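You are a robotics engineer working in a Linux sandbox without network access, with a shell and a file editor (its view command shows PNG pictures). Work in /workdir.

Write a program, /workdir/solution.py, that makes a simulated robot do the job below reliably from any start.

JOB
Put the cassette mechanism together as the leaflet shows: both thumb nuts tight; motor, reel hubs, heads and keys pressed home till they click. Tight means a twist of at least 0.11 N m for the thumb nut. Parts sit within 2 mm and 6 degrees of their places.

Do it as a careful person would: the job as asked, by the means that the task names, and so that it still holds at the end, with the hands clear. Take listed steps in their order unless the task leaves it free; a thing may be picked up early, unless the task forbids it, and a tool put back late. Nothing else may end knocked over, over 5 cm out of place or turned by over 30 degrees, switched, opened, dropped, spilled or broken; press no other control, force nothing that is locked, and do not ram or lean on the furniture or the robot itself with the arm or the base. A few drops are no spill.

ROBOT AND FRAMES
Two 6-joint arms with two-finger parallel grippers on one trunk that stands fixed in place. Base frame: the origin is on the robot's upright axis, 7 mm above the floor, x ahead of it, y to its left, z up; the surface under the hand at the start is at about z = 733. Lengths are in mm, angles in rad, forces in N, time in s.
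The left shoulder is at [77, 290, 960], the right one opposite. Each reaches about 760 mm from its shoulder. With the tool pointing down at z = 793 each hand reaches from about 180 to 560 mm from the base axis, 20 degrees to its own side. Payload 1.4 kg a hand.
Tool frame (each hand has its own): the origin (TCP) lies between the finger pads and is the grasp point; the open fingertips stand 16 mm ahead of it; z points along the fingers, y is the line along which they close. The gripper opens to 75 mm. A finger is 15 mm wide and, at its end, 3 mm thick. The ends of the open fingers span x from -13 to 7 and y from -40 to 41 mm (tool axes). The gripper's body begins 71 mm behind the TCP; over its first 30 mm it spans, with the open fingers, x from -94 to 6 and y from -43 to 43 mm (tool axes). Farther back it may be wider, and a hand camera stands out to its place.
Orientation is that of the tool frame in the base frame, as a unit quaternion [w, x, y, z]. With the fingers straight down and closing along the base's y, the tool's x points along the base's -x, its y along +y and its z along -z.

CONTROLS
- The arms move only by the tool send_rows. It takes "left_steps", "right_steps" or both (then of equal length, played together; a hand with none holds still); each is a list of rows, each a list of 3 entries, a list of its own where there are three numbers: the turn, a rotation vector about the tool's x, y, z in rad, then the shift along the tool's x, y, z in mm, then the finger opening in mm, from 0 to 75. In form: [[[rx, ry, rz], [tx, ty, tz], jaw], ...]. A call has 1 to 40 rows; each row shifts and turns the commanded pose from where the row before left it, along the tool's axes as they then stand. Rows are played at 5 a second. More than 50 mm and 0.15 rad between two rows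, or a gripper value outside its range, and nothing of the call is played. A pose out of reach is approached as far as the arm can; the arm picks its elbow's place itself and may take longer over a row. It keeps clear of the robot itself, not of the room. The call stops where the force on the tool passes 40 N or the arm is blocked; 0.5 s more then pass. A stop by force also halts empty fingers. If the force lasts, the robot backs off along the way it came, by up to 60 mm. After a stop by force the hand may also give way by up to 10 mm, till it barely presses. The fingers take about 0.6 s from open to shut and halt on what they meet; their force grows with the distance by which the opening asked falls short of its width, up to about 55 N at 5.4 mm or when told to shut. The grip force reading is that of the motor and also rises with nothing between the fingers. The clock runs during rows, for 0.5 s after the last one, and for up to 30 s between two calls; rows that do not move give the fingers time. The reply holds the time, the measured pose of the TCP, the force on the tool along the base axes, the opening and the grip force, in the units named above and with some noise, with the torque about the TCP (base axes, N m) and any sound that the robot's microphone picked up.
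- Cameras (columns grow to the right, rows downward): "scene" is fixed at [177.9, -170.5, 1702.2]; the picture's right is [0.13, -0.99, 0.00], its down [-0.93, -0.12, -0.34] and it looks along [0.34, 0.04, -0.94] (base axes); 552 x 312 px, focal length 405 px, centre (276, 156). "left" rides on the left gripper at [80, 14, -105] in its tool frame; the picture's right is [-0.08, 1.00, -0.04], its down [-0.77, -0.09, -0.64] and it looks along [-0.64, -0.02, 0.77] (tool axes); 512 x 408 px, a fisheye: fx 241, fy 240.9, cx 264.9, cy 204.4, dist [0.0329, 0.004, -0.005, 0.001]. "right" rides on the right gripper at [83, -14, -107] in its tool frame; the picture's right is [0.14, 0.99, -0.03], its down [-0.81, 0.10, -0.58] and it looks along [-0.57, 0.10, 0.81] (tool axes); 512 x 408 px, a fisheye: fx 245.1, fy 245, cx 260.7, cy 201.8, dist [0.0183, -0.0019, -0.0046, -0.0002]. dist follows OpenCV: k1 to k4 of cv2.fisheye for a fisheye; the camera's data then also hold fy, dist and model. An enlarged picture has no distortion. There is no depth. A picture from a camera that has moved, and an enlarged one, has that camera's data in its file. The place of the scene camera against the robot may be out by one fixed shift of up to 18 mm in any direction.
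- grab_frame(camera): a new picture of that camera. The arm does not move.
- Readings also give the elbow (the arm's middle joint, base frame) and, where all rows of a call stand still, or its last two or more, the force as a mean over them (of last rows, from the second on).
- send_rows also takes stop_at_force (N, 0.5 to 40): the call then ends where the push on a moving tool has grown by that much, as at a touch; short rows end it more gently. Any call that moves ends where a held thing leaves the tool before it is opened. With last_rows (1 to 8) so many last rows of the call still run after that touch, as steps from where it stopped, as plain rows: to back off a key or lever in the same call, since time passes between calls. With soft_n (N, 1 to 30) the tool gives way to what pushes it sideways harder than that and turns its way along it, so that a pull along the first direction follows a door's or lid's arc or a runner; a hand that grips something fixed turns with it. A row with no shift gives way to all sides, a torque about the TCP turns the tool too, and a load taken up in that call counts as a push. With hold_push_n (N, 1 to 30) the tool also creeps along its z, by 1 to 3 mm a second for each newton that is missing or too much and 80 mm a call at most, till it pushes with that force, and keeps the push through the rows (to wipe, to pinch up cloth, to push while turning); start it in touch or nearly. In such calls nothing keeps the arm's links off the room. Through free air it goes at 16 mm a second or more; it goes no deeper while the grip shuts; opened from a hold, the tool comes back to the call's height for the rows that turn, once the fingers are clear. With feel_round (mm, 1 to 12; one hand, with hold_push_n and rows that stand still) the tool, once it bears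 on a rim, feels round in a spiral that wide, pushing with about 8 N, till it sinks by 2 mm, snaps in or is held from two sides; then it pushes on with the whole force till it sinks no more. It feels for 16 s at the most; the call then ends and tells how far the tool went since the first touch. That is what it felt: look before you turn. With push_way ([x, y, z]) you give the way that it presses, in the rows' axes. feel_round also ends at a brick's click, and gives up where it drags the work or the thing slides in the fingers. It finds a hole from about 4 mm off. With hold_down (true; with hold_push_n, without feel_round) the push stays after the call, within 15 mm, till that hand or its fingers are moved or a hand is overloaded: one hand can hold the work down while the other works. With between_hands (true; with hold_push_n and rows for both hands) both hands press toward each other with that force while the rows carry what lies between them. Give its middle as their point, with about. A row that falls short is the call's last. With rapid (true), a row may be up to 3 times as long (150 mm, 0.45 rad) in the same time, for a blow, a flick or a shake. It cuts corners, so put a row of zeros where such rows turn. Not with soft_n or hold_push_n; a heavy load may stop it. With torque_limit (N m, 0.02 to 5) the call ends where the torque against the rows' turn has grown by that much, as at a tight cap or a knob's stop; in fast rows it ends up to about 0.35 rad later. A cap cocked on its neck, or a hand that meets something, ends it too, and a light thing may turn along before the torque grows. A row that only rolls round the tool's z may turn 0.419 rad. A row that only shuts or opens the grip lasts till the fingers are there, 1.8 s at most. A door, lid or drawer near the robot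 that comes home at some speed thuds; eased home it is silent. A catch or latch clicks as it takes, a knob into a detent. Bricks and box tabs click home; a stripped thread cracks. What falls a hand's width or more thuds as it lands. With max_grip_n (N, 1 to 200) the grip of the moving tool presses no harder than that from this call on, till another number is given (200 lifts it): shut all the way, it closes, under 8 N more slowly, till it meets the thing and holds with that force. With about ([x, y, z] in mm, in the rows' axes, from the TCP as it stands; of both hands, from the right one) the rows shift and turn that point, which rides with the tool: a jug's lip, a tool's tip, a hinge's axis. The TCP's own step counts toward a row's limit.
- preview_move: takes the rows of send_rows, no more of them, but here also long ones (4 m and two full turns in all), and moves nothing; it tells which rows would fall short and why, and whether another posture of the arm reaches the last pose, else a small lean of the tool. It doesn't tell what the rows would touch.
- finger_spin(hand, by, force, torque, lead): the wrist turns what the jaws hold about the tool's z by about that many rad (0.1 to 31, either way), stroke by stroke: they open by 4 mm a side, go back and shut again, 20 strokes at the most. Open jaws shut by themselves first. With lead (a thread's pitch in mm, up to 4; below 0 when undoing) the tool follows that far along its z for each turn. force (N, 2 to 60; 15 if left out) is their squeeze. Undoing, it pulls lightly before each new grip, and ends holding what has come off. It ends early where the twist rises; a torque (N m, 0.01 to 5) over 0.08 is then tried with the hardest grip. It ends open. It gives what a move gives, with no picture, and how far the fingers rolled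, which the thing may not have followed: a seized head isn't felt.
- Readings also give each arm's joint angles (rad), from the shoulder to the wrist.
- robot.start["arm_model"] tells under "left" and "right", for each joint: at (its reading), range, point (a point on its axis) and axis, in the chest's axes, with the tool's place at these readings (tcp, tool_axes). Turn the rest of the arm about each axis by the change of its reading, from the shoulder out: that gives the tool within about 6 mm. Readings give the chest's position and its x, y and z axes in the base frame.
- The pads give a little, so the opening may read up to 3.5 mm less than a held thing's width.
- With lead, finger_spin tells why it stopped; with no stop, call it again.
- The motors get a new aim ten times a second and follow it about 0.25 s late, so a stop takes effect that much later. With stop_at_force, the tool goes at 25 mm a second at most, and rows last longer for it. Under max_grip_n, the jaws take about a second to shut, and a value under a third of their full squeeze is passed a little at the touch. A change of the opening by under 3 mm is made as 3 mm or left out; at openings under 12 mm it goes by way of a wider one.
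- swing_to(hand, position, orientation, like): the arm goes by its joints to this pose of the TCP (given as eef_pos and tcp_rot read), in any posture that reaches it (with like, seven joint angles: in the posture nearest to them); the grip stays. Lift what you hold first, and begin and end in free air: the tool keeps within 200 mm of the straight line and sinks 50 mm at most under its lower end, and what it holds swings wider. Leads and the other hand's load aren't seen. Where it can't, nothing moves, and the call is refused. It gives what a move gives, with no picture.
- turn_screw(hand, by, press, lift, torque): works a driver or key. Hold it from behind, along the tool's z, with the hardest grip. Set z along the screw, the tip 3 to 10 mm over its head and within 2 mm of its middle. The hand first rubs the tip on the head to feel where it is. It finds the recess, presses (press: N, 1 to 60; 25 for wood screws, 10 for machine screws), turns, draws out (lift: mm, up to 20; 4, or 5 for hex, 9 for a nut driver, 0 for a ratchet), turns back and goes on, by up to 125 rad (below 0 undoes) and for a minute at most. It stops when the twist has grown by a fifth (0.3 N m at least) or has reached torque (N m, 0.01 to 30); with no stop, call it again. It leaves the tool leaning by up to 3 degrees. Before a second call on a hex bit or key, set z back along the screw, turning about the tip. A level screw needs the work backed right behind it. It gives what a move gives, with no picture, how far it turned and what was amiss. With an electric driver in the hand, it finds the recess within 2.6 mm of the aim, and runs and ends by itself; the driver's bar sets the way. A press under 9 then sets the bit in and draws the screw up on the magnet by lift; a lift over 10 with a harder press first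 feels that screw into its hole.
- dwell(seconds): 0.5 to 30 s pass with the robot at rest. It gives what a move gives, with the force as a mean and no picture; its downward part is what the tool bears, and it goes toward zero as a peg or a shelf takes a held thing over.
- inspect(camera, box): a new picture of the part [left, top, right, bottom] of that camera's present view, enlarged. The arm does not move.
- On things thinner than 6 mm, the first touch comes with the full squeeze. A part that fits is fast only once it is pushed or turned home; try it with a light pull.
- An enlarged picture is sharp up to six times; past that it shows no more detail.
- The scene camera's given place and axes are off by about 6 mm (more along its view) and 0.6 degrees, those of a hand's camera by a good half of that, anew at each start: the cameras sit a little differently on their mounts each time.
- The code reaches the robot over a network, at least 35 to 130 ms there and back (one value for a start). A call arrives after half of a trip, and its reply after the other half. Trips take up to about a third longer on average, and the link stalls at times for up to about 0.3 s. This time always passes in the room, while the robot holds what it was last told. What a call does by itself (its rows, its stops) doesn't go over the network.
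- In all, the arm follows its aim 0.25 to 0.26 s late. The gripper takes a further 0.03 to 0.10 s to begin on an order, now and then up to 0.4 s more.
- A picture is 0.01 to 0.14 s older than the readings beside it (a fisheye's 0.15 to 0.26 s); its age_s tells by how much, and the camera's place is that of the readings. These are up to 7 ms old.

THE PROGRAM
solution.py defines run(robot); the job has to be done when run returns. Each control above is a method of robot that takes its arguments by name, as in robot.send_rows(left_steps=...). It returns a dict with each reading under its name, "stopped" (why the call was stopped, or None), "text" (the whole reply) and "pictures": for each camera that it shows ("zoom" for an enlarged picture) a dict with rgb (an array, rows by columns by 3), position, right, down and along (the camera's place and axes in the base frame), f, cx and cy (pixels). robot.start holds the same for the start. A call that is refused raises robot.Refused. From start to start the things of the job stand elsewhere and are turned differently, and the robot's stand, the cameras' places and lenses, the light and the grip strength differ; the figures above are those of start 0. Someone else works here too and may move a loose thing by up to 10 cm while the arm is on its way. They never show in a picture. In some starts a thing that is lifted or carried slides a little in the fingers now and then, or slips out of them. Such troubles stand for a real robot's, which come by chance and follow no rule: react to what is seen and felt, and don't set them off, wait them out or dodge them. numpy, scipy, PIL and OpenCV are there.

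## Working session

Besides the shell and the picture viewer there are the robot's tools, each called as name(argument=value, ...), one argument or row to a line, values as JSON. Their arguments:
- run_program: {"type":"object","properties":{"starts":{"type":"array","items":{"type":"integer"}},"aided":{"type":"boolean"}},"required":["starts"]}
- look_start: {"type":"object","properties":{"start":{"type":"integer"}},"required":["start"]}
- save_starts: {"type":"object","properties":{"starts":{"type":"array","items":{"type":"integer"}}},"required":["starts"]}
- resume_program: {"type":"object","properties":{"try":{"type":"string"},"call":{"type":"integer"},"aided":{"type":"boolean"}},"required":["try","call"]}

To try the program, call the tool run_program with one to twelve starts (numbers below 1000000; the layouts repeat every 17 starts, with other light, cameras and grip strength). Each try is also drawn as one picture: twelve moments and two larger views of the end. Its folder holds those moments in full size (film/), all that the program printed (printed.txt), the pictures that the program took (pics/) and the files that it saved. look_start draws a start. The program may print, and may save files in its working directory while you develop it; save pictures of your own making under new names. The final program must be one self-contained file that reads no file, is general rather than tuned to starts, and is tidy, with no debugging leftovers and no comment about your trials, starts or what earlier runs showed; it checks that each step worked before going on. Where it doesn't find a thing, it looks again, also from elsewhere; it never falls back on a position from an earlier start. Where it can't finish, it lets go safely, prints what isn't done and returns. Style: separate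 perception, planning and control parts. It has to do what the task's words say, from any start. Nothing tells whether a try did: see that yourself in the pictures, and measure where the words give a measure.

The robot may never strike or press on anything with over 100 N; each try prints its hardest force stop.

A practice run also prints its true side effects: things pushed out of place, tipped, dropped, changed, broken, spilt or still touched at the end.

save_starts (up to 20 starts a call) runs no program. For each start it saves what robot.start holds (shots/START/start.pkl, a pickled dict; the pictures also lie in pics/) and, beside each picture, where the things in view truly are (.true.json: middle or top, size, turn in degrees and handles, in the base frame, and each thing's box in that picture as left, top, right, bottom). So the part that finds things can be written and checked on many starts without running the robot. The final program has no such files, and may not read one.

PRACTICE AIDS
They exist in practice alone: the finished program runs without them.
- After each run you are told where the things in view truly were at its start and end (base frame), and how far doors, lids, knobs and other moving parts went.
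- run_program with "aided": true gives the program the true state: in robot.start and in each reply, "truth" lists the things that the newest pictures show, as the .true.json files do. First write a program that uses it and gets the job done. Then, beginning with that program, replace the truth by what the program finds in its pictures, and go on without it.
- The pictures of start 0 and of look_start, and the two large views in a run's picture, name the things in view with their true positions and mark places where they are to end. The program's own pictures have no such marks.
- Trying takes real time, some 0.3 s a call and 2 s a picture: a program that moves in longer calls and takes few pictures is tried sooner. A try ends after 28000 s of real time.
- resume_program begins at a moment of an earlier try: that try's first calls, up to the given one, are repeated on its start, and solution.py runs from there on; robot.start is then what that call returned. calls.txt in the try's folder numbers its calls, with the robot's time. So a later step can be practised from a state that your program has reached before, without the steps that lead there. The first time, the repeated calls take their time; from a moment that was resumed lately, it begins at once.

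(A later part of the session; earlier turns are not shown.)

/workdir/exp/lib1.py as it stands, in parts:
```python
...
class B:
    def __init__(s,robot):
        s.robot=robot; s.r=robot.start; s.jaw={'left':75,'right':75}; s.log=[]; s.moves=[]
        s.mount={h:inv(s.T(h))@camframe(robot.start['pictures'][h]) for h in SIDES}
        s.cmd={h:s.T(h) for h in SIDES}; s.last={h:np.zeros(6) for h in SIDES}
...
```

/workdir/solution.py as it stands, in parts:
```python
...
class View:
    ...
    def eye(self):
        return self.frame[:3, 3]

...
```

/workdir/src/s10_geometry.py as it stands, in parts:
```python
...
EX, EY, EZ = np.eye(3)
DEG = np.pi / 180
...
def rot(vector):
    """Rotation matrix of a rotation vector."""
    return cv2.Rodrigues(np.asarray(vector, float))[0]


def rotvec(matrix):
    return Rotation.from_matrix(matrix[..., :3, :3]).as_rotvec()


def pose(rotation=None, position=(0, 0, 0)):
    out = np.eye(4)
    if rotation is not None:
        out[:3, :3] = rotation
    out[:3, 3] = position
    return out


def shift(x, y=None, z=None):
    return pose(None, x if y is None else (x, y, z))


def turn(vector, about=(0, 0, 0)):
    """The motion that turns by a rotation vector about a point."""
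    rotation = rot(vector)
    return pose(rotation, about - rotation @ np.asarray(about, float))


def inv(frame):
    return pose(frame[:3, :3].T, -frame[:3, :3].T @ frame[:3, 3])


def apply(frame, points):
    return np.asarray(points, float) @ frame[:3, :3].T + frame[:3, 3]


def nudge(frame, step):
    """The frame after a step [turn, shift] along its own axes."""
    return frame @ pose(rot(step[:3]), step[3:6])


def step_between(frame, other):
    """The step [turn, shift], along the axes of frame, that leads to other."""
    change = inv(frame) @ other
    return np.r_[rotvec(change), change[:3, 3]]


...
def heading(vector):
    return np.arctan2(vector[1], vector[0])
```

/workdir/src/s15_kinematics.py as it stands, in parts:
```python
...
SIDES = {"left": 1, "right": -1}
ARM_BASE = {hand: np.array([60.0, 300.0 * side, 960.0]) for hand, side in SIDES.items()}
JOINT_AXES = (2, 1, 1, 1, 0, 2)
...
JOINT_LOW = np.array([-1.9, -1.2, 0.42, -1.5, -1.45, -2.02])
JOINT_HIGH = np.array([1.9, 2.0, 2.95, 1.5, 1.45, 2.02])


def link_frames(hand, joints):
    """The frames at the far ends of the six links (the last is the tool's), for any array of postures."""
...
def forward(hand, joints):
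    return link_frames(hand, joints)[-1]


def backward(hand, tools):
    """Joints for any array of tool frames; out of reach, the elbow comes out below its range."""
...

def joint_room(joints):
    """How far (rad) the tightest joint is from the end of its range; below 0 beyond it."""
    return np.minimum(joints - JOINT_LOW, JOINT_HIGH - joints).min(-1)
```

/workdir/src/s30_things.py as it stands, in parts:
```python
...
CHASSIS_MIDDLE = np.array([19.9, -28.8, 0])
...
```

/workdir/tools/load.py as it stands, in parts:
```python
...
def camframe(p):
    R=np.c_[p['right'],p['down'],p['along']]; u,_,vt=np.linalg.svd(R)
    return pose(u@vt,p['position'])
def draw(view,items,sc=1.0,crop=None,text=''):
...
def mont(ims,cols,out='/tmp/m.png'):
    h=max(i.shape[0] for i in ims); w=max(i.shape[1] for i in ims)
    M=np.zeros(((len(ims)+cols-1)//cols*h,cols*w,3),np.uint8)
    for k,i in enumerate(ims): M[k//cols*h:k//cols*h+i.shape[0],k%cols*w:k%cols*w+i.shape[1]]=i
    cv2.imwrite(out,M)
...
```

View /workdir/start0/pics/000_scene.png

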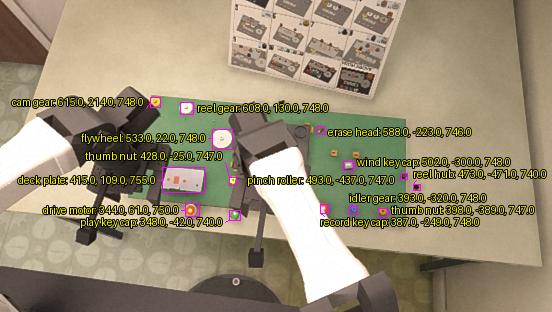

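```bash
cd /workdir; cat exp/parts.py exp/cal4.py exp/fing.py exp/bd.py exp/prep.py; ls runs shots/0 shots/0/pics; df -h /workdir; free -m; nproc
```

```text
exec(open('/workdir/tools/load.py').read())
def teeth(n,root,tip,w0,w1,h,colour):
    tooth=loft(np.array([[tip,-w1/2],[tip,w1/2],[root-.3,w0/2],[root-.3,-w0/2]]),0,h,colour)
    return [drum(root,0,h,colour,sides=2*n)]+[moved(tooth,turn(2*np.pi*k/n*EZ)) for k in range(n)]
def gear(n):
    def b(root,tip,w0,w1,h,hub,top,hole):
        return teeth(n,root,tip,w0,w1,h,'w')+[drum(hub,h,top,'w'),mark(circle(hole,24),top,'k')]
    return b
def nut(root,tip,w0,w1,top,hole): return teeth(20,root,tip,w0,w1,top,'w')+[mark(circle(hole,24),top,'k')]
def fly(r,h,hub,top,hole): return [drum(r,0,h,'s',sides=64),drum(hub,h,top,'s'),mark(circle(hole,24),top,'k')]
def motor(r,h,r2,h2,ro,rs,hs,rp,top): return [drum(r,0,h,'s',sides=48),drum(r,h,h2,'s',upper=r2,sides=48),mark(circle(ro,48),h2,'o'),drum(rs,h2,hs,'b'),drum(rp,hs,top,'b')]
def hub(rf,hf,r,h,rt,top,rs,ws,hs):
    sp=loft(oblong(2*rs,ws),hf,hs,'k')
    return [drum(rf,0,hf,'k'),drum(r,hf,h,'k'),drum(r,h,top,'k',upper=rt)]+[moved(sp,turn(k*np.pi/3*EZ)) for k in range(3)]
def roller(r,h,rb,top,hole): return [drum(r,0,h,'k'),drum(rb,h,top,'b'),mark(circle(hole,24),top,'k')]
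def tri(x0,x1,w): return [[x1,0],[x0,w/2],[x0,-w/2]]
def keyb(a,b,h0,h,ca,cb,ta,tb,top): return [loft(oblong(a,b),0,h0,'c'),loft(oblong(ca,cb),h0,h,'c'),loft(oblong(ca,cb),h,top,'c',oblong(ta,tb))]
def wind(x0,x1,x2,x3,w,**k): return keyb(**k)+[mark(tri(x0,x1,w),k['top'],'w'),mark(tri(x2,x3,w),k['top'],'w')]
def play(x0,x1,w,**k): return keyb(**k)+[mark(tri(x0,x1,w),k['top'],'w')]
def rec(r,**k): return keyb(**k)+[mark(circle(r,24),k['top'],'w')]
def head(w,yb,y1,x2,y2,y3,top,bl,bw,bd,bc,el,ew,mw,m0,m1):
    o=np.array([[-w,-yb],[w,-yb],[w,y1],[x2,y2],[0,y3],[-x2,y2],[-w,y1]])
    return [loft(o,0,top,'s'),loft(oblong(bl,bw),-bc,0,'b'),loft(oblong(el,ew),-bd,-bc,'b',oblong(bl,bw)),mark(oblong(mw,m1-m0,(0,(m0+m1)/2)),top,'k')]
def deck(l,w,cx,cy,cr,h,tx,ty,tl,tw,top,sp,rs,p0x,p0y,p1x,p1y,rp,ol,ow,oy):
    return [loft(oblong(l,w,(cx,cy),cr),0,h,'s',style='smooth'),loft(oblong(tl,tw,(tx,ty)),h,top,'s'),mark(oblong(ol,ow,(0,oy)),h,'o')]+[mark(circle(r,24,a),h,'k') for r,a in [(rs,(-sp,0)),(rs,(sp,0)),(rp,(p0x,p0y)),(rp,(p1x,p1y))]]
KB=dict(a=20.5,b=20,h0=8.5,h=12.8,ca=22,cb=20,ta=19.6,tb=17.6,top=14)
G=dict(w0=1.9,w1=1,h=3.4,hub=5.5,top=13,hole=2.2)
H=dict(yb=6,y1=3,y2=5.3,y3=6,top=12,bl=8,bw=3,bd=6,bc=4.8,el=6.4,ew=1.4,mw=3,m0=1.5,m1=5.5)
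P={'deck plate':(deck,dict(l=130,w=58,cx=-3,cy=-5,cr=4,h=2,tx=-3,ty=21,tl=24,tw=4,top=10,sp=21.25,rs=4,p0x=-56,p0y=8,p1x=50,p1y=16,rp=3.3,ol=12,ow=20,oy=0),1),'reel gear':(gear(34),dict(root=16.8,tip=17.7,**G),34),'cam gear':(gear(28),dict(root=13.8,tip=14.7,**G),28),'idler gear':(gear(18),dict(root=8.8,tip=9.7,**G),18),
 'thumb nut':(nut,dict(root=8.7,tip=9.6,w0=1.5,w1=1.3,top=12,hole=2.6),20),'flywheel':(fly,dict(r=27,h=6,hub=5,top=13,hole=2.2),0),
 'drive motor':(motor,dict(r=15,h=21.5,r2=14,h2=23,ro=13,rs=4.5,hs=27.6,rp=4.5,top=28.5),0),
 'reel hub':(hub,dict(rf=8.5,hf=2,r=4.6,h=12.5,rt=3,top=15,rs=5.4,ws=1.4,hs=11),6),'pinch roller':(roller,dict(r=6.8,h=10.5,rb=3.2,top=11,hole=2.2),0),
 'wind key cap':(wind,dict(x0=-6,x1=0,x2=0,x3=6,w=8,**KB),1),'play key cap':(play,dict(x0=-3.5,x1=4.5,w=9,**KB),1),'record key cap':(rec,dict(r=4,**KB),2),
 'play head':(head,dict(w=7.5,x2=3.75,**H),1),'erase head':(head,dict(w=5,x2=2.5,**H),1)}
def starts(name,M,c,sym):
    R0=[np.eye(3)] if 'head' not in name else [rot(np.pi/2*EX),rot(np.pi/2*EY),rot(-np.pi/2*EY),rot(np.pi*EX)]
    yaws=[0] if sym==0 else np.arange(0,360/sym,min(10,120/sym))
    return [pose(rot(y*DEG*EZ)@R,c)@shift(-M.middle) for R in R0 for y in yaws]
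if __name__=='__main__':
    import re
    D=[]
    for s in (12,6):
        L=pickle.load(open(f'data/009_start{s}.pkl','rb'))
        D+=[(e,L[0]['cal']['scale'],s) for e in L if 'at' in e and e['tag']!='chassis' and re.search(sys.argv[1],e['tag'])]
        del L
    ims=[]
    for name,(b,par,sym) in P.items():
        if not re.search(sys.argv[1],name): continue
        M=Model(b(**par),.6); V=[];F=[];S=[];E=[]
        for e,s,st in D:
            if e['tag']!=name: continue
            v=View(e['pic'],e['frame']); m=M.scaled(s)
            em=EdgeMap(v,e['at'],1.5 if 'deck' in name else .8)
            fs=[fit([v],m,T@shift(0,0,0),stiffness(.05,10),(10,7,5,3,2,2)) for _,T in em.best(m,starts(name,m,e['at'],sym),36,3)]
            f=max(fs,key=lambda f:f.support); v._slopes={}
            E.append((st,int(f.support*100),np.round(apply(f.frame,m.middle)-e['at']).astype(int).tolist()))
            if f.support>(.1 if 'deck' in name else .25): V.append(v);F.append(f.frame);S.append(s)
        print(name,E[::3])
        if not V: continue
        fixed=('top',) if 'head' not in name else ('w','yb')
        if name=='flywheel': fixed=('r',)
        if 'gear' in name or 'nut' in name: fixed=('tip',)
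        if 'key' in name: fixed=('ca','b','cb')
        if 'hub' in name: fixed=('rf',)
        if 'motor' in name: fixed=('r',)
        if 'deck' in name: fixed=('l',)
        par,F=bundle(b,par,V,F,fixed,.5,(20,20,15,12,8,6,4,3,2,2) if 'deck' in name else (8,6,4,3,2,2),1.,S)
        M=Model(b(**par),.3)
        sup=[fit([v],M.scaled(s),T,stiffness(.05,10),(2,)).support for v,T,s in zip(V,F,S)]
        print('  support',np.round(sup,2))
        for k in np.linspace(0,len(V)-1,3).astype(int):
            m=M.scaled(S[k]); sc=300/(2.1*m.radius*V[k].pixels_per_mm(F[k][:3,3]))
            ims.append(draw(V[k],[(m,F[k])],sc,(V[k].project(apply(F[k],m.middle)),300),name))
    mont(ims,6)
exec(open('/workdir/tools/load.py').read())
for st,(O,c,mount) in pickle.load(open('data/sight.pkl','rb')).items():
  for bs in (15.,):
    cal=Calibration(mount)
    def res(x,show=False):
        cal.errors=dict(zip(SIDES,cal.USUAL+cal.SPREAD*x[5:53].reshape(2,4,6))); Cx=pose(rot(x[3]*EZ),x[:3]); k=x[4]
        B=dict(zip(SIDES,x[53:].reshape(2,6)*bs)); r=[x[5:]]; rr=[]; ra=[]; rc=[]
        for h,post,at,seen in O:
            cam=shift(B[h][3:])@turn(B[h][:3]*.1*DEG,ARM_BASE[h])@cal.tool(h,Posture(*post))@cal.mount(h)
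            if at is None:
                off=shift(-CHASSIS_MIDDLE)@inv(Cx)@cam@pose(seen[:3,:3],seen[:3,3]*k)@shift(CHASSIS_MIDDLE); r+=[rotvec(off)/.004,off[:3,3]/.5]; ra.append(rotvec(off)/DEG); rc.append(off[:3,3])
            else:
                p=apply(inv(cam),at); d=(p/p[2]-seen/seen[2])[:2]*p[2]; r.append(d/.7); rr.append(d)
        if show: print(st,bs,'parts',np.std(rr,0),'ch',np.std(ra,0),np.std(rc,0),x[:3],round(k*c['scale'],4)); [print(h,(cal.errors[h]/cal.UNITS).ravel(),B[h]) for h in SIDES]
        return np.concatenate(r)
    x0=np.r_[c['chassis'][:3,3],heading(c['chassis'][:3,0]),1,np.zeros(60)]
    x=least_squares(res,x0,method='lm',ftol=1e-5,loss='linear').x; res(x,True); B=dict(zip(SIDES,x[53:].reshape(2,6)*bs))
    for h,sg in SIDES.items():
        for z in (760,860,957):
            T=np.array([pose(np.diag([-1.,1,-1]),[X,Y*sg,z]) for X,Y in [(310,120),(450,120),(310,300),(480,300),(310,480)]])
            R=shift(B[h][3:])@turn(B[h][:3]*.1*DEG,ARM_BASE[h])@cal.tool(h,Posture(backward(h,T),0))
            print(h,z,np.round(R[:,:3,3]-T[:,:3,3],1).tolist())
exec(open('/workdir/tools/load.py').read())
def build(jaw,xf,xb0,xb1,xb2,z1,t0,t1,t2,g0,g1,g2,c,z2=-38):
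    out=[]
    for sg in (1,-1):
        def ring(xb,g,t): return (np.array([[xf,g],[xf,t-c],[xf-c,t],[xb,t],[xb,g]])+[0,jaw/2])[::sg]*[1,sg]
        out+=[loft(ring(xb1,g1,t1),z1,16,'k',ring(xb0,g0,t0),'smooth'),loft(ring(xb2,g2,t2),z2,z1,'k',ring(xb1,g1,t1),'smooth')]
    return out
def model(jaw,par):
    m=Model(build(jaw,**par),.7)
    keep=~((np.abs(m.tangents[:,2])<.1)&(m.points[:,2]<15))
    for n in ('edges','share','lengths','points','tangents'): setattr(m,n,getattr(m,n)[keep])
    return m
par=dict(xf=6.5,xb0=-4,xb1=-28,xb2=-55,z1=-10,t0=2.6,t1=7.5,t2=19,g0=0,g1=0,g2=.7,c=.6)
G=[]
for s in (0,8,9,12,16):
    L=pickle.load(open(f'/workdir/data/008_start{s}.pkl','rb'))
    for h in SIDES:
        es=[e for e in L if e['tag']=='fingers' and e['hand']==h]
        G.append(dict(V=[View(e['pic'],L[0]['mount'][h]) for e in es],J=[e['r'][h+'_gripper_width'] for e in es],T=L[0]['mount'][h]@inv(L[0]['cal']['mount'][h]),prior=stiffness(.005,4),own=1))
        G[-1]['T0']=G[-1]['T'].copy()
L=pickle.load(open('/workdir/runs/007_start4/log.pkl','rb'))
for i in (107,109,111,113):
    e=L[i]; o='left' if e['hand']=='right' else 'right'; q=e['r'][o+'_tcp_rot']; T=pose(Rotation.from_quat(list(q[1:])+[q[0]]).as_matrix(),e['r'][o+'_eef_pos'])
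    G.append(dict(V=[View(e['pic'],inv(T)@camframe(e['pic']))],J=[e['r'][o+'_gripper_width']],T=np.eye(4),prior=stiffness(.06,15),own=0))
del L
for g in G:
    m=model(g['J'][0],par); best=None
    for d in itertools.product((-8,-4,0,4,8) if not g['own'] else (-2,0,2),repeat=3):
        f=fit(g['V'][:1],m,g['T']@shift(np.array(d,float)),g['prior'],(12,8,5,3),anchor=np.eye(4))
        if best is None or f.count>best.count: best=f
    g['T']=best.frame
names=[k for k in par if k not in('xf','c')]; n=len(names)
for reach in (16,12,10,8,6,4,3,3,2,2):
    blocks=[]
    for gi,g in enumerate(G):
        for v,j in zip(g['V'],g['J']):
            cs=lambda p: np.vstack([np.vstack([s.low,s.high]) for s in build(j,**p)])
            m=model(j,par); dV=np.stack([(cs({**par,k:par[k]+1e-3})-cs(par))/1e-3 for k in names],-1)
            ch=outline(v,m,g['T'])[0]; rows,off,bel,size=edge_equations(v,m,g['T'],reach,None)
            dP=dV[m.edges[ch,0]]*(1-m.share[ch,None,None])+dV[m.edges[ch,1]]*m.share[ch,None,None]
            blocks.append((gi,np.c_[np.einsum('ij,ijk->ik',rows[:,3:6],dP),rows[:,:6]],off,bel*size)); v._slopes={}
    x=np.zeros(n+6*len(G))
    for width in np.array([.8,.5,.3,.25])*reach:
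        H=np.zeros((len(x),)*2); b=np.zeros(len(x)); H[:n,:n]=np.eye(n)
        for gi,J,off,w in blocks:
            idx=np.r_[:n,n+6*gi:n+6*gi+6]; ww=w/(1+((off-J@x[idx])/width)**2)**2/(.4*reach)**2
            H[np.ix_(idx,idx)]+=(J.T*ww)@J; b[idx]+=(J.T*ww)@off
        for gi,g in enumerate(G):
            sl=slice(n+6*gi,n+6*gi+6); H[sl,sl]+=g['prior']; b[sl]+=g['prior']@step_between(g['T'],np.eye(4))
        x=np.linalg.solve(H,b)
    for k,d in zip(names,x): par[k]+=d
    for gi,g in enumerate(G): g['T']=nudge(g['T'],x[n+6*gi:n+6*gi+6])
print({k:round(float(v),2) for k,v in par.items()})
for g in G:
    print(rotvec(g['T'])/DEG,g['T'][:3,3],g.get('T0',np.eye(4))[:3,3],[round(fit([v],model(j,par),g['T'],stiffness(1e-5,1e-3),(2,)).support,2) for v,j in zip(g['V'],g['J'])])
ims=[]
for gi,k in [(7,0),(7,2),(7,3),(7,4),(10,0),(11,0),(12,0),(13,0)]:
    g=G[gi]; v=g['V'][k]; v.rgb=(255*(v.rgb/255.)**.55).astype(np.uint8); ims.append(draw(v,[(model(g['J'][k],par),g['T'])],.9))
mont(ims,4)
exec(open('/workdir/tools/load.py').read())
CS=chassis_solids(); CH=Model(CS,1.5)
def build(zb,bx,by,bl,bw,zt,ax,ay,cx,cy,L,W,H,hx0,hx1,hy,hs,hh,**p):
    S=CS+[loft(oblong(bl,bw,(bx,by)),zt,zb,'g')]
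    for sx in (1,-1):
        for sy in (1,-1):
            S+=[loft(oblong(L,W,CHASSIS_MIDDLE[:2]+(sx*ax,sy*ay)),zb,H,'w'),loft(oblong(W,L,CHASSIS_MIDDLE[:2]+(sx*cx,sy*cy)),zb,H,'w')]
    S+=[loft(oblong(hs,hs,(x,hy),2.4),zb,hh,'w',style='smooth') for x in (hx0,hx1)]
    for k in range(5): S+=pin((p[f'x{k}'],p[f'y{k}']),zb,p['ph'],p['pr'])
    return S
par=dict(zb=-9,bx=20,by=-59,bl=720,bw=300,zt=-18,ax=86,ay=74.5,cx=100.3,cy=60,L=16,W=8,H=-1.5,hx0=185,hx1=245,hy=-29,hs=16.3,hh=-1,x0=-300,y0=26,x1=-225,y1=26,x2=-150,y2=26,x3=-290,y3=-49,x4=-225,y4=-49,ph=-1,pr=1.8)
V=[];F=[];S=[]
for f in ('009_start12','009_start6','008_start9','008_start0'):
    L=pickle.load(open(f'data/{f}.pkl','rb')); c=L[0]['cal']
    for e in L:
        if e['tag'] not in('chassis','tile','board') or e['hand']=='scene': continue
        v=View(e['pic'],e['frame']); r=fit([v],CH.scaled(c['scale']),c['chassis'],stiffness(.03,10),(15,10,7,5,3,2,2))
        v._slopes={}
        if r.support>.55 and r.count>150 and (e['tag']=='tile' or len(V)<200 and np.random.rand()<.45): V.append(v);F.append(r.frame);S.append(c['scale'])
del L; print(len(V)); 
par,F=bundle(build,par,V,F,('pr',),1.5,(4,4,3,3,2,2,1.5),1.,S)
M=Model(build(**par),1.)
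mont([draw(V[k],[(M.scaled(S[k]),F[k])],1.) for k in (0,1,3,8,12,22)],3)
exec(open('tools/load.py').read())
CH=Model(chassis_solids(),1.5)
def prep(path):
    L=pickle.load(open(path+'/log.pkl','rb')); mount=L[0]['mount']; x,y,a=L[0]['board']
    cal=Calibration(mount); cal.chassis=pose(rot([0,0,(a-90)*DEG]),[x,y,750])@shift(-CHASSIS_MIDDLE)
    for e in L:
        if e['hand']!='scene': e['post']=Posture(backward(e['hand'],camframe(e['pic'])@inv(mount[e['hand']])),np.tanh(e['last']/.02))
    vw=lambda e: View(e['pic'],cal.tool(e['hand'],e['post'])@cal.mount(e['hand']))
    sup=[]
    for e in L:
        if e['tag']!='chassis' or e['hand']=='scene': continue
        v=vw(e); m=CH.scaled(cal.scale)
        f=fit([v],m,cal.chassis,stiffness(.03,10),(15,10,7,5,3,2,2))
        if f.support<.6:
            em=EdgeMap(v,apply(cal.chassis,CHASSIS_MIDDLE),2.5)
            hyp=[cal.chassis@turn(d*DEG*EZ,CHASSIS_MIDDLE)@shift(0,0,z) for d in range(-12,13,3) for z in (-24,-12,0,12,24)]
            f=max([f]+[fit([v],m,T,stiffness(.05,15),(12,10,7,5,3,2,2)) for _,T in em.best(m,hyp,22,4)],key=lambda f:f.support)
        sup.append(int(f.support*100))
        if f.support>.5: cal.add(e['hand'],e['post'],inv(v.frame)@f.frame); cal.solve()
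    print(path,sorted(sup)[:5],cal.chassis[:3,3],round(cal.scale,4))
    for e in L: e['frame']=vw(e).frame if e['hand']!='scene' else camframe(e['pic'])
    L[0]['cal']=dict(chassis=cal.chassis,scale=cal.scale,mount={h:cal.mount(h) for h in SIDES},errors=cal.errors)
    os.makedirs('data',exist_ok=True); 
    for e in L: e['post']=tuple(e.get('post',()))
    pickle.dump(L,open('data/'+path.split('/')[1]+'.pkl','wb'))
for p in sys.argv[1:]:
    t=time.time(); prep(p); print(round(time.time()-t,1))
runs:
002_start13
003_start4
005_start0
006_start0
006_start16
006_start4
006_start6
007_start4
008_start0
008_start12
008_start16
008_start8
008_start9
009_start12
009_start6
009_start8
010_start0
010_start8
010_start9
011_start8
012_start8

shots/0:
pics
start.pkl

shots/0/pics:
000_left.json
000_left.png
000_left.true.json
000_right.json
000_right.png
000_right.true.json
000_scene.json
000_scene.png
000_scene.true.json
Filesystem      Size  Used Avail Use% Mounted on
/dev/vda        252G  3.1G   79G   4% /
               total        used        free      shared  buff/cache   available
Mem:            3984         345        3568          13         293        3639
Swap:              0           0           0
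2
```

```bash
cd /workdir; cat > /tmp/a.py <<'E'
exec(open('tools/load.py').read())
L=pickle.load(open('data/008_start0.pkl','rb'))
from collections import Counter
print(Counter((e['tag'],e['hand'],e['pic']['rgb'].shape) for e in L))
ims=[]
for tag,ks in (('wide',[0,1]),('chassis',[0,5]),('leaf',[0]),('fingers',[0,2])):
    es=[e for e in L if e['tag']==tag]
    for k in ks: ims.append(cv2.resize(es[k]['pic']['rgb'][...,::-1],None,fx=.8,fy=.8))
L=pickle.load(open('data/009_start12.pkl','rb'))
print(Counter((e['tag'],e['hand']) for e in L))
es=[e for e in L if e['tag']=='tile']
ims.append(cv2.resize(es[3]['pic']['rgb'][...,::-1],None,fx=.8,fy=.8))
mont(ims,4)
for t in L[0]['all'] if isinstance(L[0]['all'],list) else L[0]['all'].items(): print(t)
E
python3 /tmp/a.py
```

```text
Counter({('chassis', 'left', (512, 512, 3)): 27, ('chassis', 'right', (512, 512, 3)): 27, ('fingers', 'left', (512, 512, 3)): 5, ('fingers', 'right', (512, 512, 3)): 5, ('wide', 'left', (408, 512, 3)): 1, ('wide', 'right', (408, 512, 3)): 1, ('wide', 'scene', (312, 552, 3)): 1, ('chassis', 'scene', (312, 552, 3)): 1, ('board', 'scene', (312, 552, 3)): 1, ('leaf', 'scene', (312, 552, 3)): 1, ('board', 'left', (512, 512, 3)): 1, ('leaf', 'left', (512, 512, 3)): 1, ('board', 'right', (512, 512, 3)): 1, ('leaf', 'right', (512, 512, 3)): 1})
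Counter({('reel gear', 'left'): 12, ('thumb nut', 'right'): 12, ('reel hub', 'right'): 12, ('chassis', 'left'): 8, ('chassis', 'right'): 8, ('tile', 'right'): 6, ('deck plate', 'left'): 6, ('cam gear', 'left'): 6, ('play head', 'right'): 6, ('erase head', 'right'): 6, ('wind key cap', 'right'): 6, ('pinch roller', 'right'): 6, ('drive motor', 'right'): 6, ('record key cap', 'right'): 6, ('idler gear', 'right'): 6, ('flywheel', 'right'): 6, ('tile', 'left'): 2, ('wide', 'left'): 1, ('wide', 'right'): 1, ('wide', 'scene'): 1})
{'name': 'flywheel', 'centre': [263.0, -13.0, 758.0], 'size': [50.0, 50.0, 12.0], 'yaw': 39.0, 'tilt': 0, 'foot_top_z': [751.0, 764.0]}
{'name': 'idler gear', 'centre': [280.0, -84.0, 758.0], 'size': [18.0, 18.0, 12.0], 'yaw': -42.0, 'tilt': 0, 'foot_top_z': [751.0, 764.0]}
{'name': 'cam gear', 'centre': [524.0, 163.0, 758.0], 'size': [27.0, 27.0, 12.0], 'yaw': -130.0, 'tilt': 0, 'foot_top_z': [751.0, 764.0]}
{'name': 'reel gear', 'centre': [522.0, 102.0, 758.0], 'size': [33.0, 33.0, 12.0], 'yaw': -143.0, 'tilt': 0, 'foot_top_z': [751.0, 764.0]}
{'name': 'reel gear', 'centre': [438.0, 227.0, 749.0], 'size': [33.0, 33.0, 12.0], 'yaw': -44.0, 'tilt': 0, 'foot_top_z': [743.0, 755.0]}
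{'name': 'deck plate', 'centre': [324.0, 87.0, 765.0], 'size': [120.0, 54.0, 9.0], 'yaw': 85.0, 'tilt': 0, 'foot_top_z': [761.0, 770.0]}
{'name': 'pinch roller', 'centre': [533.0, -239.0, 748.0], 'size': [13.0, 12.0, 10.0], 'yaw': -125.0, 'tilt': 0, 'foot_top_z': [743.0, 753.0]}
{'name': 'drive motor', 'centre': [261.0, -208.0, 765.0], 'size': [28.0, 28.0, 27.0], 'yaw': 81.0, 'tilt': 0, 'foot_top_z': [751.0, 778.0]}
{'name': 'thumb nut', 'centre': [489.0, -3.0, 757.0], 'size': [18.0, 18.0, 11.0], 'yaw': 175.0, 'tilt': 0, 'foot_top_z': [751.0, 763.0]}
{'name': 'reel hub', 'centre': [460.0, -320.0, 758.0], 'size': [16.0, 16.0, 14.0], 'yaw': -19.0, 'tilt': 0, 'foot_top_z': [751.0, 765.0]}
{'name': 'thumb nut', 'centre': [473.0, -508.0, 749.0], 'size': [18.0, 18.0, 11.0], 'yaw': 65.0, 'tilt': 0, 'foot_top_z': [743.0, 754.0]}
{'name': 'reel hub', 'centre': [513.0, -401.0, 750.0], 'size': [16.0, 16.0, 14.0], 'yaw': -56.0, 'tilt': 0, 'foot_top_z': [743.0, 757.0]}
{'name': 'play head', 'centre': [253.0, -493.0, 749.0], 'size': [14.0, 11.0, 17.0], 'yaw': -167.0, 'tilt': 90, 'foot_top_z': [743.0, 754.0]}
{'name': 'erase head', 'centre': [290.0, -489.0, 748.0], 'size': [9.0, 11.0, 17.0], 'yaw': -168.0, 'tilt': 90, 'foot_top_z': [743.0, 752.0]}
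{'name': 'record key cap', 'centre': [308.0, -161.0, 758.0], 'size': [20.0, 18.0, 13.0], 'yaw': 66.0, 'tilt': 0, 'foot_top_z': [751.0, 764.0]}
{'name': 'wind key cap', 'centre': [499.0, -322.0, 758.0], 'size': [20.0, 18.0, 13.0], 'yaw': 161.0, 'tilt': 0, 'foot_top_z': [751.0, 764.0]}
```

View /tmp/m.png

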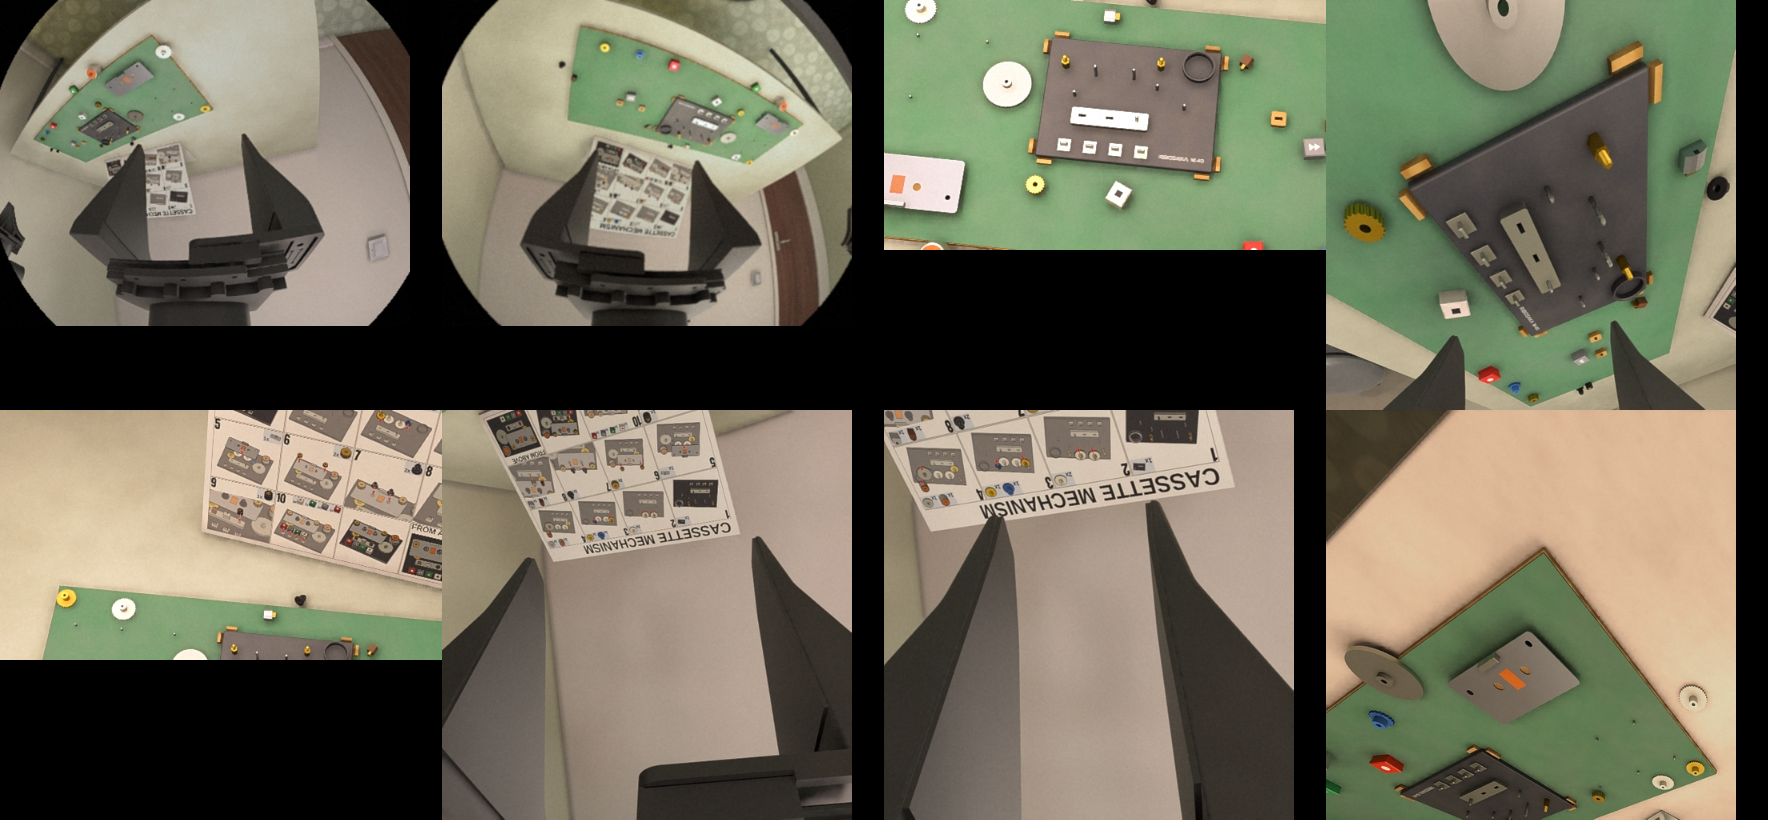

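```bash
cd /workdir; cat > /tmp/a.py <<'E'
exec(open('tools/load.py').read())
ims=[]
for s in range(0,37):
    if not os.path.exists(f'shots/{s}/start.pkl'): continue
    d=pickle.load(open(f'shots/{s}/start.pkl','rb')); p=d['pictures']['scene']
    if s<20: print(s,np.array(p['position']),np.array(p['along']),p['f'],p['rgb'].shape,d['left_eef_pos'],d['right_eef_pos'])
    if s<17: 
        im=cv2.resize(p['rgb'][...,::-1],None,fx=.7,fy=.7); cv2.putText(im,str(s),(3,20),0,.7,(0,255,255),2); ims.append(im)
mont(ims,5)
E
python3 /tmp/a.py
```

```text
0 [ 177.9 -170.5 1702.2] [ 0.34  0.04 -0.94] 404.6 (312, 552, 3) [311.8, 117.8, 957.0] [308.9, -125.0, 956.7]
1 [  24.6  -20.9 1464.6] [ 0.43 -0.13 -0.89] 189.6 (312, 552, 3) [268.0, 59.3, 969.1] [298.9, -149.6, 1002.7]
2 [ 106.4  764.1 1361.7] [ 0.26 -0.78 -0.57] 367.3 (312, 552, 3) [270.0, 47.0, 992.1] [330.4, -209.7, 962.0]
3 [ 122.4  689.7 1139.6] [ 0.2  -0.9  -0.38] 428.6 (312, 552, 3) [269.7, 48.9, 977.4] [298.0, -261.0, 954.4]
4 [ 216.1  -49.  1749.5] [ 0.21  0.05 -0.98] 428.6 (312, 552, 3) [324.7, 223.3, 955.2] [296.4, -403.5, 951.7]
5 [   4.   748.5 1331.4] [ 0.41 -0.73 -0.55] 397.2 (312, 552, 3) [315.3, 239.8, 1023.7] [266.1, -55.2, 961.5]
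6 [ 190.4 -502.9 1651.8] [ 0.28  0.5  -0.82] 418.5 (312, 552, 3) [317.5, 108.1, 971.4] [265.1, -459.8, 969.7]
7 [ 166.1 -382.7 1704.3] [ 0.18  0.36 -0.91] 296.3 (312, 552, 3) [263.9, 71.4, 979.9] [323.0, -227.7, 992.8]
8 [ 234.7 -247.  1816.5] [ 0.27  0.15 -0.95] 428.6 (312, 552, 3) [279.8, 434.1, 982.3] [334.9, -209.8, 964.0]
9 [ -22.   880.5 1188.5] [ 0.35 -0.83 -0.45] 424.4 (312, 552, 3) [323.7, 228.8, 993.6] [268.5, -54.4, 987.7]
10 [ 150.2  763.8 1090. ] [ 0.35 -0.88 -0.32] 428.6 (312, 552, 3) [315.7, 113.3, 963.3] [317.8, -234.3, 988.2]
11 [  23.9  748.2 1259.6] [ 0.43 -0.75 -0.51] 367.0 (312, 552, 3) [305.1, 252.7, 979.4] [267.4, -64.6, 990.5]
12 [  25.6  -15.6 1464.4] [ 0.44 -0.1  -0.89] 246.3 (312, 552, 3) [271.2, 40.3, 967.1] [319.2, -293.7, 1003.8]
13 [  21.   672.3 1103.9] [ 0.49 -0.82 -0.29] 428.6 (312, 552, 3) [264.3, 46.3, 957.3] [287.8, -270.5, 1015.0]
14 [ 322.7  758.5 1044.1] [ 0.08 -0.97 -0.25] 428.6 (312, 552, 3) [311.9, 114.7, 961.3] [295.8, -155.8, 996.1]
15 [ 160.1 -104.9 1760.8] [ 0.28  0.2  -0.94] 402.0 (312, 552, 3) [322.0, 226.1, 994.3] [320.9, -98.4, 969.3]
16 [  91.  -133.6 1760.2] [ 0.38  0.03 -0.92] 386.9 (312, 552, 3) [298.6, 146.7, 985.5] [260.4, -466.7, 994.1]
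17 [ 255.7 -206.6 1726.1] [ 0.27  0.15 -0.95] 428.6 (312, 552, 3) [301.5, 144.7, 982.9] [257.6, -467.0, 1020.4]
18 [  76.1  762.1 1138.9] [ 0.33 -0.88 -0.34] 428.6 (312, 552, 3) [313.4, 113.5, 969.3] [299.4, -148.3, 968.5]
19 [  45.1  834.2 1148.8] [ 0.33 -0.88 -0.35] 428.6 (312, 552, 3) [319.3, 108.3, 962.1] [330.7, -208.9, 962.2]
```

View /tmp/m.png

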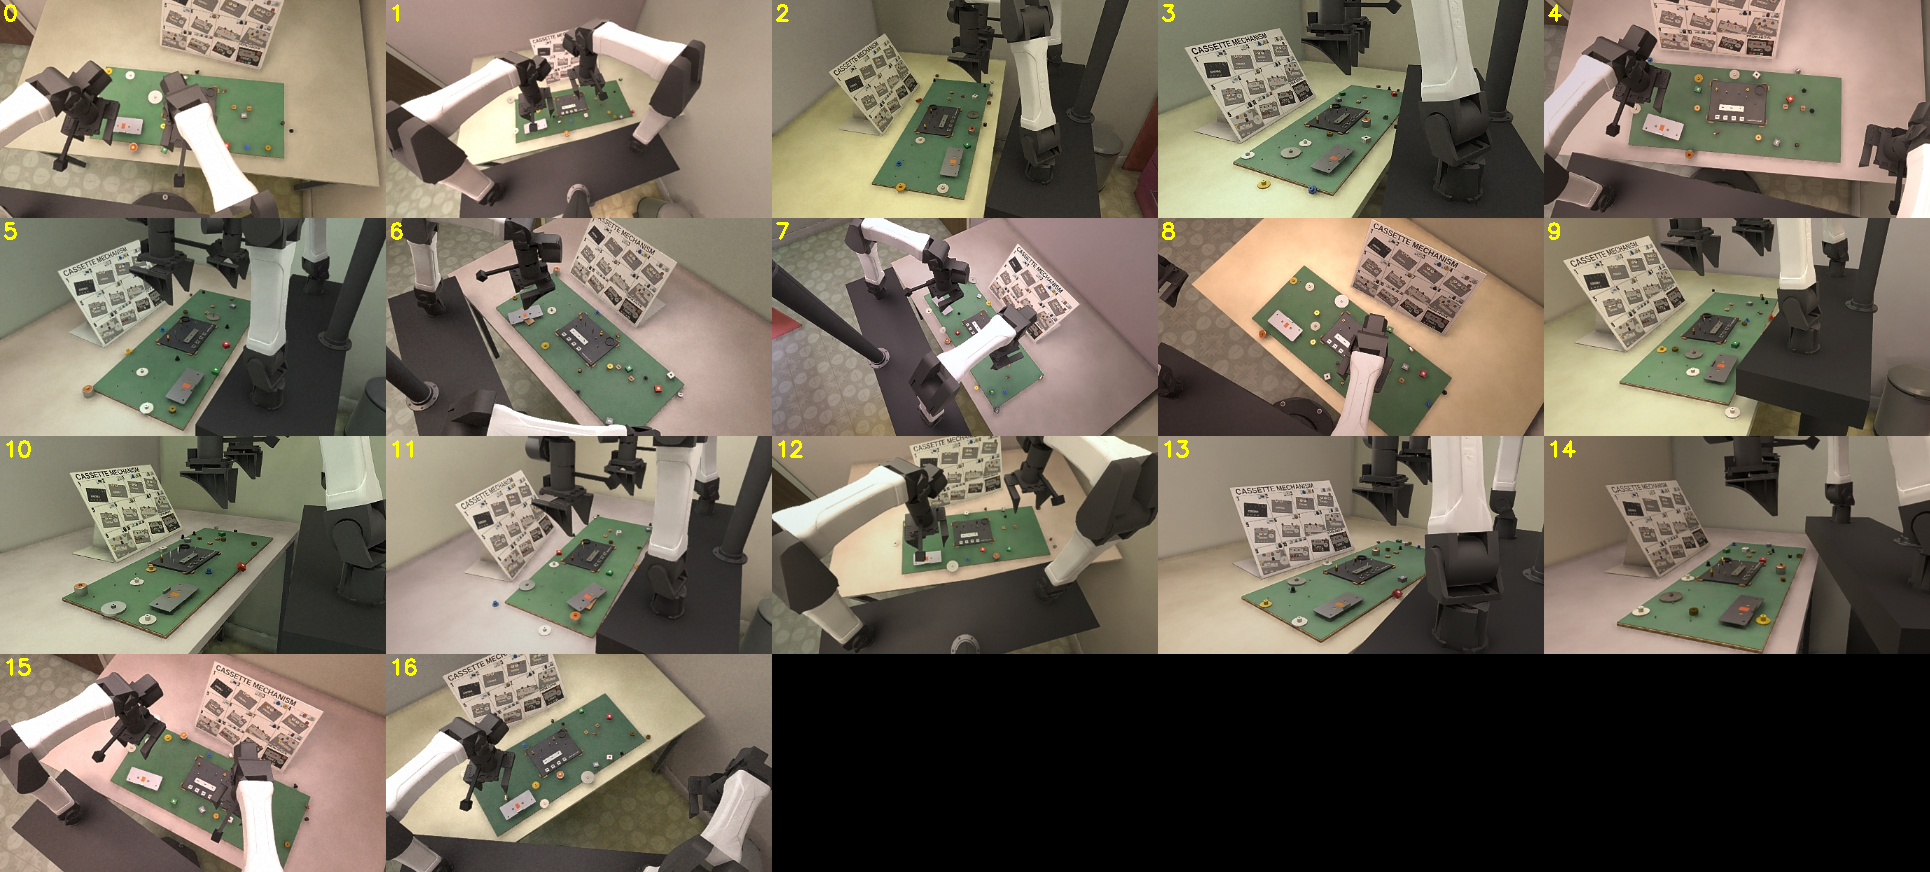

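```bash
cd /workdir; python3 - <<'E'
import re
p='src/s15_kinematics.py'; s=open(p).read()
s=s.replace('''def joint_room(joints):''','''def jacobian(hand, joints, point):
    """The turn and shift (base axes) of a point that rides on the tool, for each joint's turn."""
    frames = link_frames(hand, joints)
    pivots = np.array([ARM_BASE[hand]] + [frame[:3, 3] for frame in frames[:5]])
    axes = np.array([frame[:3, axis] for frame, axis in zip(frames, JOINT_AXES)])
    return np.c_[axes, np.cross(axes, point - pivots)].T


def joint_room(joints):''')
open(p,'w').write(s)
E
cat > src/s45_calibration.py <<'E'
# =====================================================================================
# PERCEPTION: where the hands truly are
# =====================================================================================

# What the motors tell of an arm: its joints, and the side (-1..1) of its play that each lies on.
Posture = namedtuple("Posture", "joints play")
Sighting = namedtuple("Sighting", "hand posture seen")  # seen: the chassis, at unit scale, from the camera


def gravity_torques(hand, joints):
    """Rough torques (N m) of the arm's own weight on its joints."""
    frames = link_frames(hand, joints)
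    pivots = [ARM_BASE[hand]] + [frame[..., :3, 3] for frame in frames[:5]]
    middles = [(a + b) / 2 for a, b in zip(pivots, pivots[1:])] + [(frames[5] @ (-40, 0, -105, 1))[..., :3]]
    weights = 0.00981 * np.array([0, 1.5, 1.0, 0.45, 0.4, 0.7])
    torques = []
    for k, axis in enumerate(JOINT_AXES):
        lever = sum(w * (middle - pivots[k]) for w, middle in zip(weights[k:], middles[k:]))
        torques.append(lever[..., 0] * frames[k][..., 1, axis] - lever[..., 1] * frames[k][..., 0, axis])
    return np.stack(torques, -1)


def base_alignment():
    """The step of an arm's base that best makes up for joint offsets and sag over the workspace."""
    by_base, by_joints = [], []
    for place in itertools.product((210, 370), (-130, 130), (-160, -40)):
        tool = pose(TOOL_DOWN, ARM_BASE["left"] + place)
        joints = backward("left", tool)
        moves = jacobian("left", joints, tool[:3, 3])[3:]
        by_base.append(np.c_[np.cross(np.eye(3), place).T, np.eye(3)])
        by_joints.append(np.c_[moves, moves * gravity_torques("left", joints)])
    return -np.linalg.pinv(np.vstack(by_base)) @ np.vstack(by_joints)


class Calibration:
    """The arms' errors, the cameras' seats, and the chassis' place and scale, from sightings of it."""

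    # Rows: joint offsets, sag for each N m, play (degrees); steps of the camera and the base (degrees, mm).
    UNITS = np.array([[DEG] * 6] * 3 + [[DEG] * 3 + [1] * 3] * 2)
    USUAL = UNITS * [[0] * 6, [0, 0.06, 0.04, 0.5, 1.1, 0], [-0.12, -0.03, 0, -0.01, -0.03, -0.05], [0] * 6, [0] * 6]
    SPREAD = UNITS * [[1, 0.7, 0.7, 2.5, 2.5, 3.5], [1e-3, 0.05, 0.08, 0.4, 0.4, 0.1],
                      [0.04, 0.02, 0.02, 0.02, 0.02, 0.02], [0.25] * 3 + [4] * 3, [0.4] * 3 + [2.5] * 3]

    def __init__(self, mounts):
        self.given_mounts = mounts
        self.errors = {hand: self.USUAL.copy() for hand in SIDES}
        self.alignment = base_alignment()
        self.chassis, self.scale = np.eye(4), 0.96
        self.sightings = []
        self.finger_fits = []  # (hand, the tool from the camera, root of the information)

    def mount(self, hand):
        """The camera's frame in the tool's."""
        return nudge(self.given_mounts[hand], self.errors[hand][3])

    def _base(self, hand):
        step = self.alignment @ self.errors[hand][:2].ravel() + self.errors[hand][4]
        return shift(step[3:]) @ turn(step[:3], ARM_BASE[hand])

    def _true_joints(self, hand, posture):
        offsets, sag, play = self.errors[hand][:3]
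        return posture.joints + offsets + sag * gravity_torques(hand, posture.joints) + play * posture.play

    def tool(self, hand, posture):
        return self._base(hand) @ forward(hand, self._true_joints(hand, posture))

    def motor_joints(self, hand, tools, play=0.0):
        """What the motors read when the tool truly is at these frames."""
        wanted = joints = backward(hand, inv(self._base(hand)) @ tools)
        for _ in range(2):
            joints = joints + wanted - self._true_joints(hand, Posture(joints, play))
        return joints

    def add(self, hand, posture, seen):
        self.sightings.append(Sighting(hand, posture, pose(seen[:3, :3], seen[:3, 3] / self.scale)))

    def solve(self):
        stacks = {}
        for hand in SIDES:
            own = [s for s in self.sightings if s.hand == hand]
            if own:
                stacks[hand] = (Posture(*np.swapaxes([s.posture for s in own], 0, 1)), np.array([s.seen for s in own]))

        def misfit(x):
            self.chassis, self.scale = pose(rot(x[3] * DEG * EZ), x[:3]), x[4] / 100
            self.errors = dict(zip(SIDES, self.USUAL + self.SPREAD * x[5:].reshape(2, 5, 6)))
            terms = [x[5:], [(self.scale - 0.96) / 0.05], 1e-3 * (x - start)[:4]]
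            for hand, (postures, seen) in stacks.items():
                seen = seen.copy()
                seen[:, :3, 3] *= self.scale
                off = shift(-CHASSIS_MIDDLE) @ inv(self.chassis) @ self.tool(hand, postures) @ self.mount(hand)
                off = off @ seen @ shift(CHASSIS_MIDDLE)
                doubt = 0.3 + np.linalg.norm(seen[:, :3, 3], axis=1, keepdims=True) / 1000
                scaled = np.c_[rotvec(off) / 0.007 / doubt, off[:, :3, 3] / doubt].ravel()
                terms.append(scaled / (1 + (scaled / 3) ** 2) ** 0.3)
            for hand, seen, root in self.finger_fits:
                terms.append(root @ step_between(seen, inv(self.mount(hand))))
            return np.concatenate(terms)

        start = np.r_[self.chassis[:3, 3], heading(self.chassis[:3, 0]) / DEG, self.scale * 100,
                      np.ravel([(self.errors[hand] - self.USUAL) / self.SPREAD for hand in SIDES])]
        misfit(least_squares(misfit, start, method="lm", ftol=1e-4, x_scale=1.0).x)


E
python3 - <<'E'
p='/workdir/src/s15_kinematics.py'; s=open(p).read()
s=s.replace('''JOINT_HIGH = np.array([1.9, 2.0, 2.95, 1.5, 1.45, 2.02])
''','''JOINT_HIGH = np.array([1.9, 2.0, 2.95, 1.5, 1.45, 2.02])
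TOOL_DOWN = np.diag([-1.0, 1.0, -1.0])
''')
open(p,'w').write(s)
E
cat > /tmp/a.py <<'E'
exec(open('/workdir/tools/load.py').read())
d=pickle.load(open('shots/0/start.pkl','rb')); print(d['arm_model']['left']); print({k:v for k,v in d['pictures']['left'].items() if k!='rgb'})
for st,(O,c,mount) in pickle.load(open('data/sight.pkl','rb')).items():
    cal=Calibration(mount); cal.chassis=c['chassis']; cal.scale=c['scale']
    for h,post,at,seen in O:
        if at is None: cal.add(h,Posture(*post),seen)
    t=time.time(); cal.solve(); print(st,len(cal.sightings),cal.chassis[:3,3],cal.scale,time.time()-t)
    rr=[]
    for h,post,at,seen in O:
        if at is not None:
            p=apply(inv(cal.tool(h,Posture(*post))@cal.mount(h)),at); rr.append((p/p[2]-seen/seen[2])[:2]*p[2])
    print(np.mean(rr,0),np.std(rr,0)); [print((cal.errors[h]/cal.UNITS).ravel()) for h in SIDES]
E
python3 /tmp/a.py
```

```text
{'at': [0.54891, 0.28554, 0.0, 1.58877, 1.26275, 1.56451, 0.54559], 'range': [[-2.58309, 3.01942], [-1.53589, 2.05949], [0.0, 0.0], [0.03491, 3.05433], [-1.53589, 1.53589], [0.03491, 3.10669], [-2.05949, 2.05949]], 'point': [[60.0, 300.0, -40.9], [77.0, 289.5, 0.0], [77.0, 289.5, 0.0], [140.5, 250.7, 253.3], [355.2, 119.4, 237.3], [389.2, 98.6, 163.5], [355.5, 118.9, 128.0]], 'axis': [[0.0, 0.0, -1.0], [0.5218, 0.8531, 0.0], [0.0, 0.0, 0.0], [0.5218, 0.8531, 0.0], [0.5218, 0.8531, 0.0], [0.853, -0.5218, 0.0044], [-0.0005, 0.0077, 1.0]], 'slides': [False, False, False, False, False, False, False], 'tcp': [311.6, 118.1, -3.0], 'tool_axes': [[-1.0, 0.0033, -0.0005], [0.0033, 1.0, -0.0077], [0.0005, -0.0077, -1.0]]}
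{'position': array([ 229.7,  132. , 1062.3]), 'right': array([0.08, 1.  , 0.04]), 'down': array([ 0.77, -0.09,  0.64]), 'along': array([ 0.64, -0.02, -0.77]), 'f': 241.0, 'cx': 264.9, 'cy': 204.4, 'fy': 240.9, 'dist': array([ 0.03,  0.  , -0.01,  0.  ]), 'model': 'fisheye', 'age_s': 0.194}
12 16 [ 439.54 -123.46  757.33] 0.9279750150931136 0.6705045700073242
[0.58 0.56] [1.95 2.49]
[-0.    0.16 -0.02 -0.25  1.63  4.05 -0.    0.02  0.03  0.31  1.08 -0.   -0.08 -0.02 -0.01 -0.   -0.04 -0.05 -0.17  0.21  0.19  2.47  0.93 -4.3   0.13  0.12 -0.03 -0.5
  0.68  0.77]
[ 0.01  0.11  0.14  3.1   0.45  1.49  0.    0.03  0.04  0.46  1.14 -0.   -0.1  -0.04  0.01 -0.03 -0.02 -0.05  0.27 -0.04 -0.03  0.59 -4.94  5.96 -0.27 -0.21 -0.09  0.5
 -0.68 -0.77]
6 16 [517.58  25.29 762.23] 0.9627981532192245 0.4909098148345947
[0.58 0.25] [1.02 0.99]
[-0.    0.14  0.04  0.05  1.05  3.96 -0.    0.03  0.03  0.42  1.2  -0.   -0.07 -0.03  0.   -0.01 -0.03 -0.05  0.14  0.01 -0.01  2.6   1.78 -2.04  0.09 -0.07  0.02  0.
 -0.96  0.56]
[ 0.01  0.25  0.43 -0.27 -0.8   0.58 -0.    0.06  0.03  0.28  1.32  0.   -0.1  -0.03  0.   -0.01 -0.03 -0.05 -0.16 -0.11 -0.06 -1.24  3.32 -0.42 -0.18 -0.03 -0.02  0.
  0.96 -0.56]
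```

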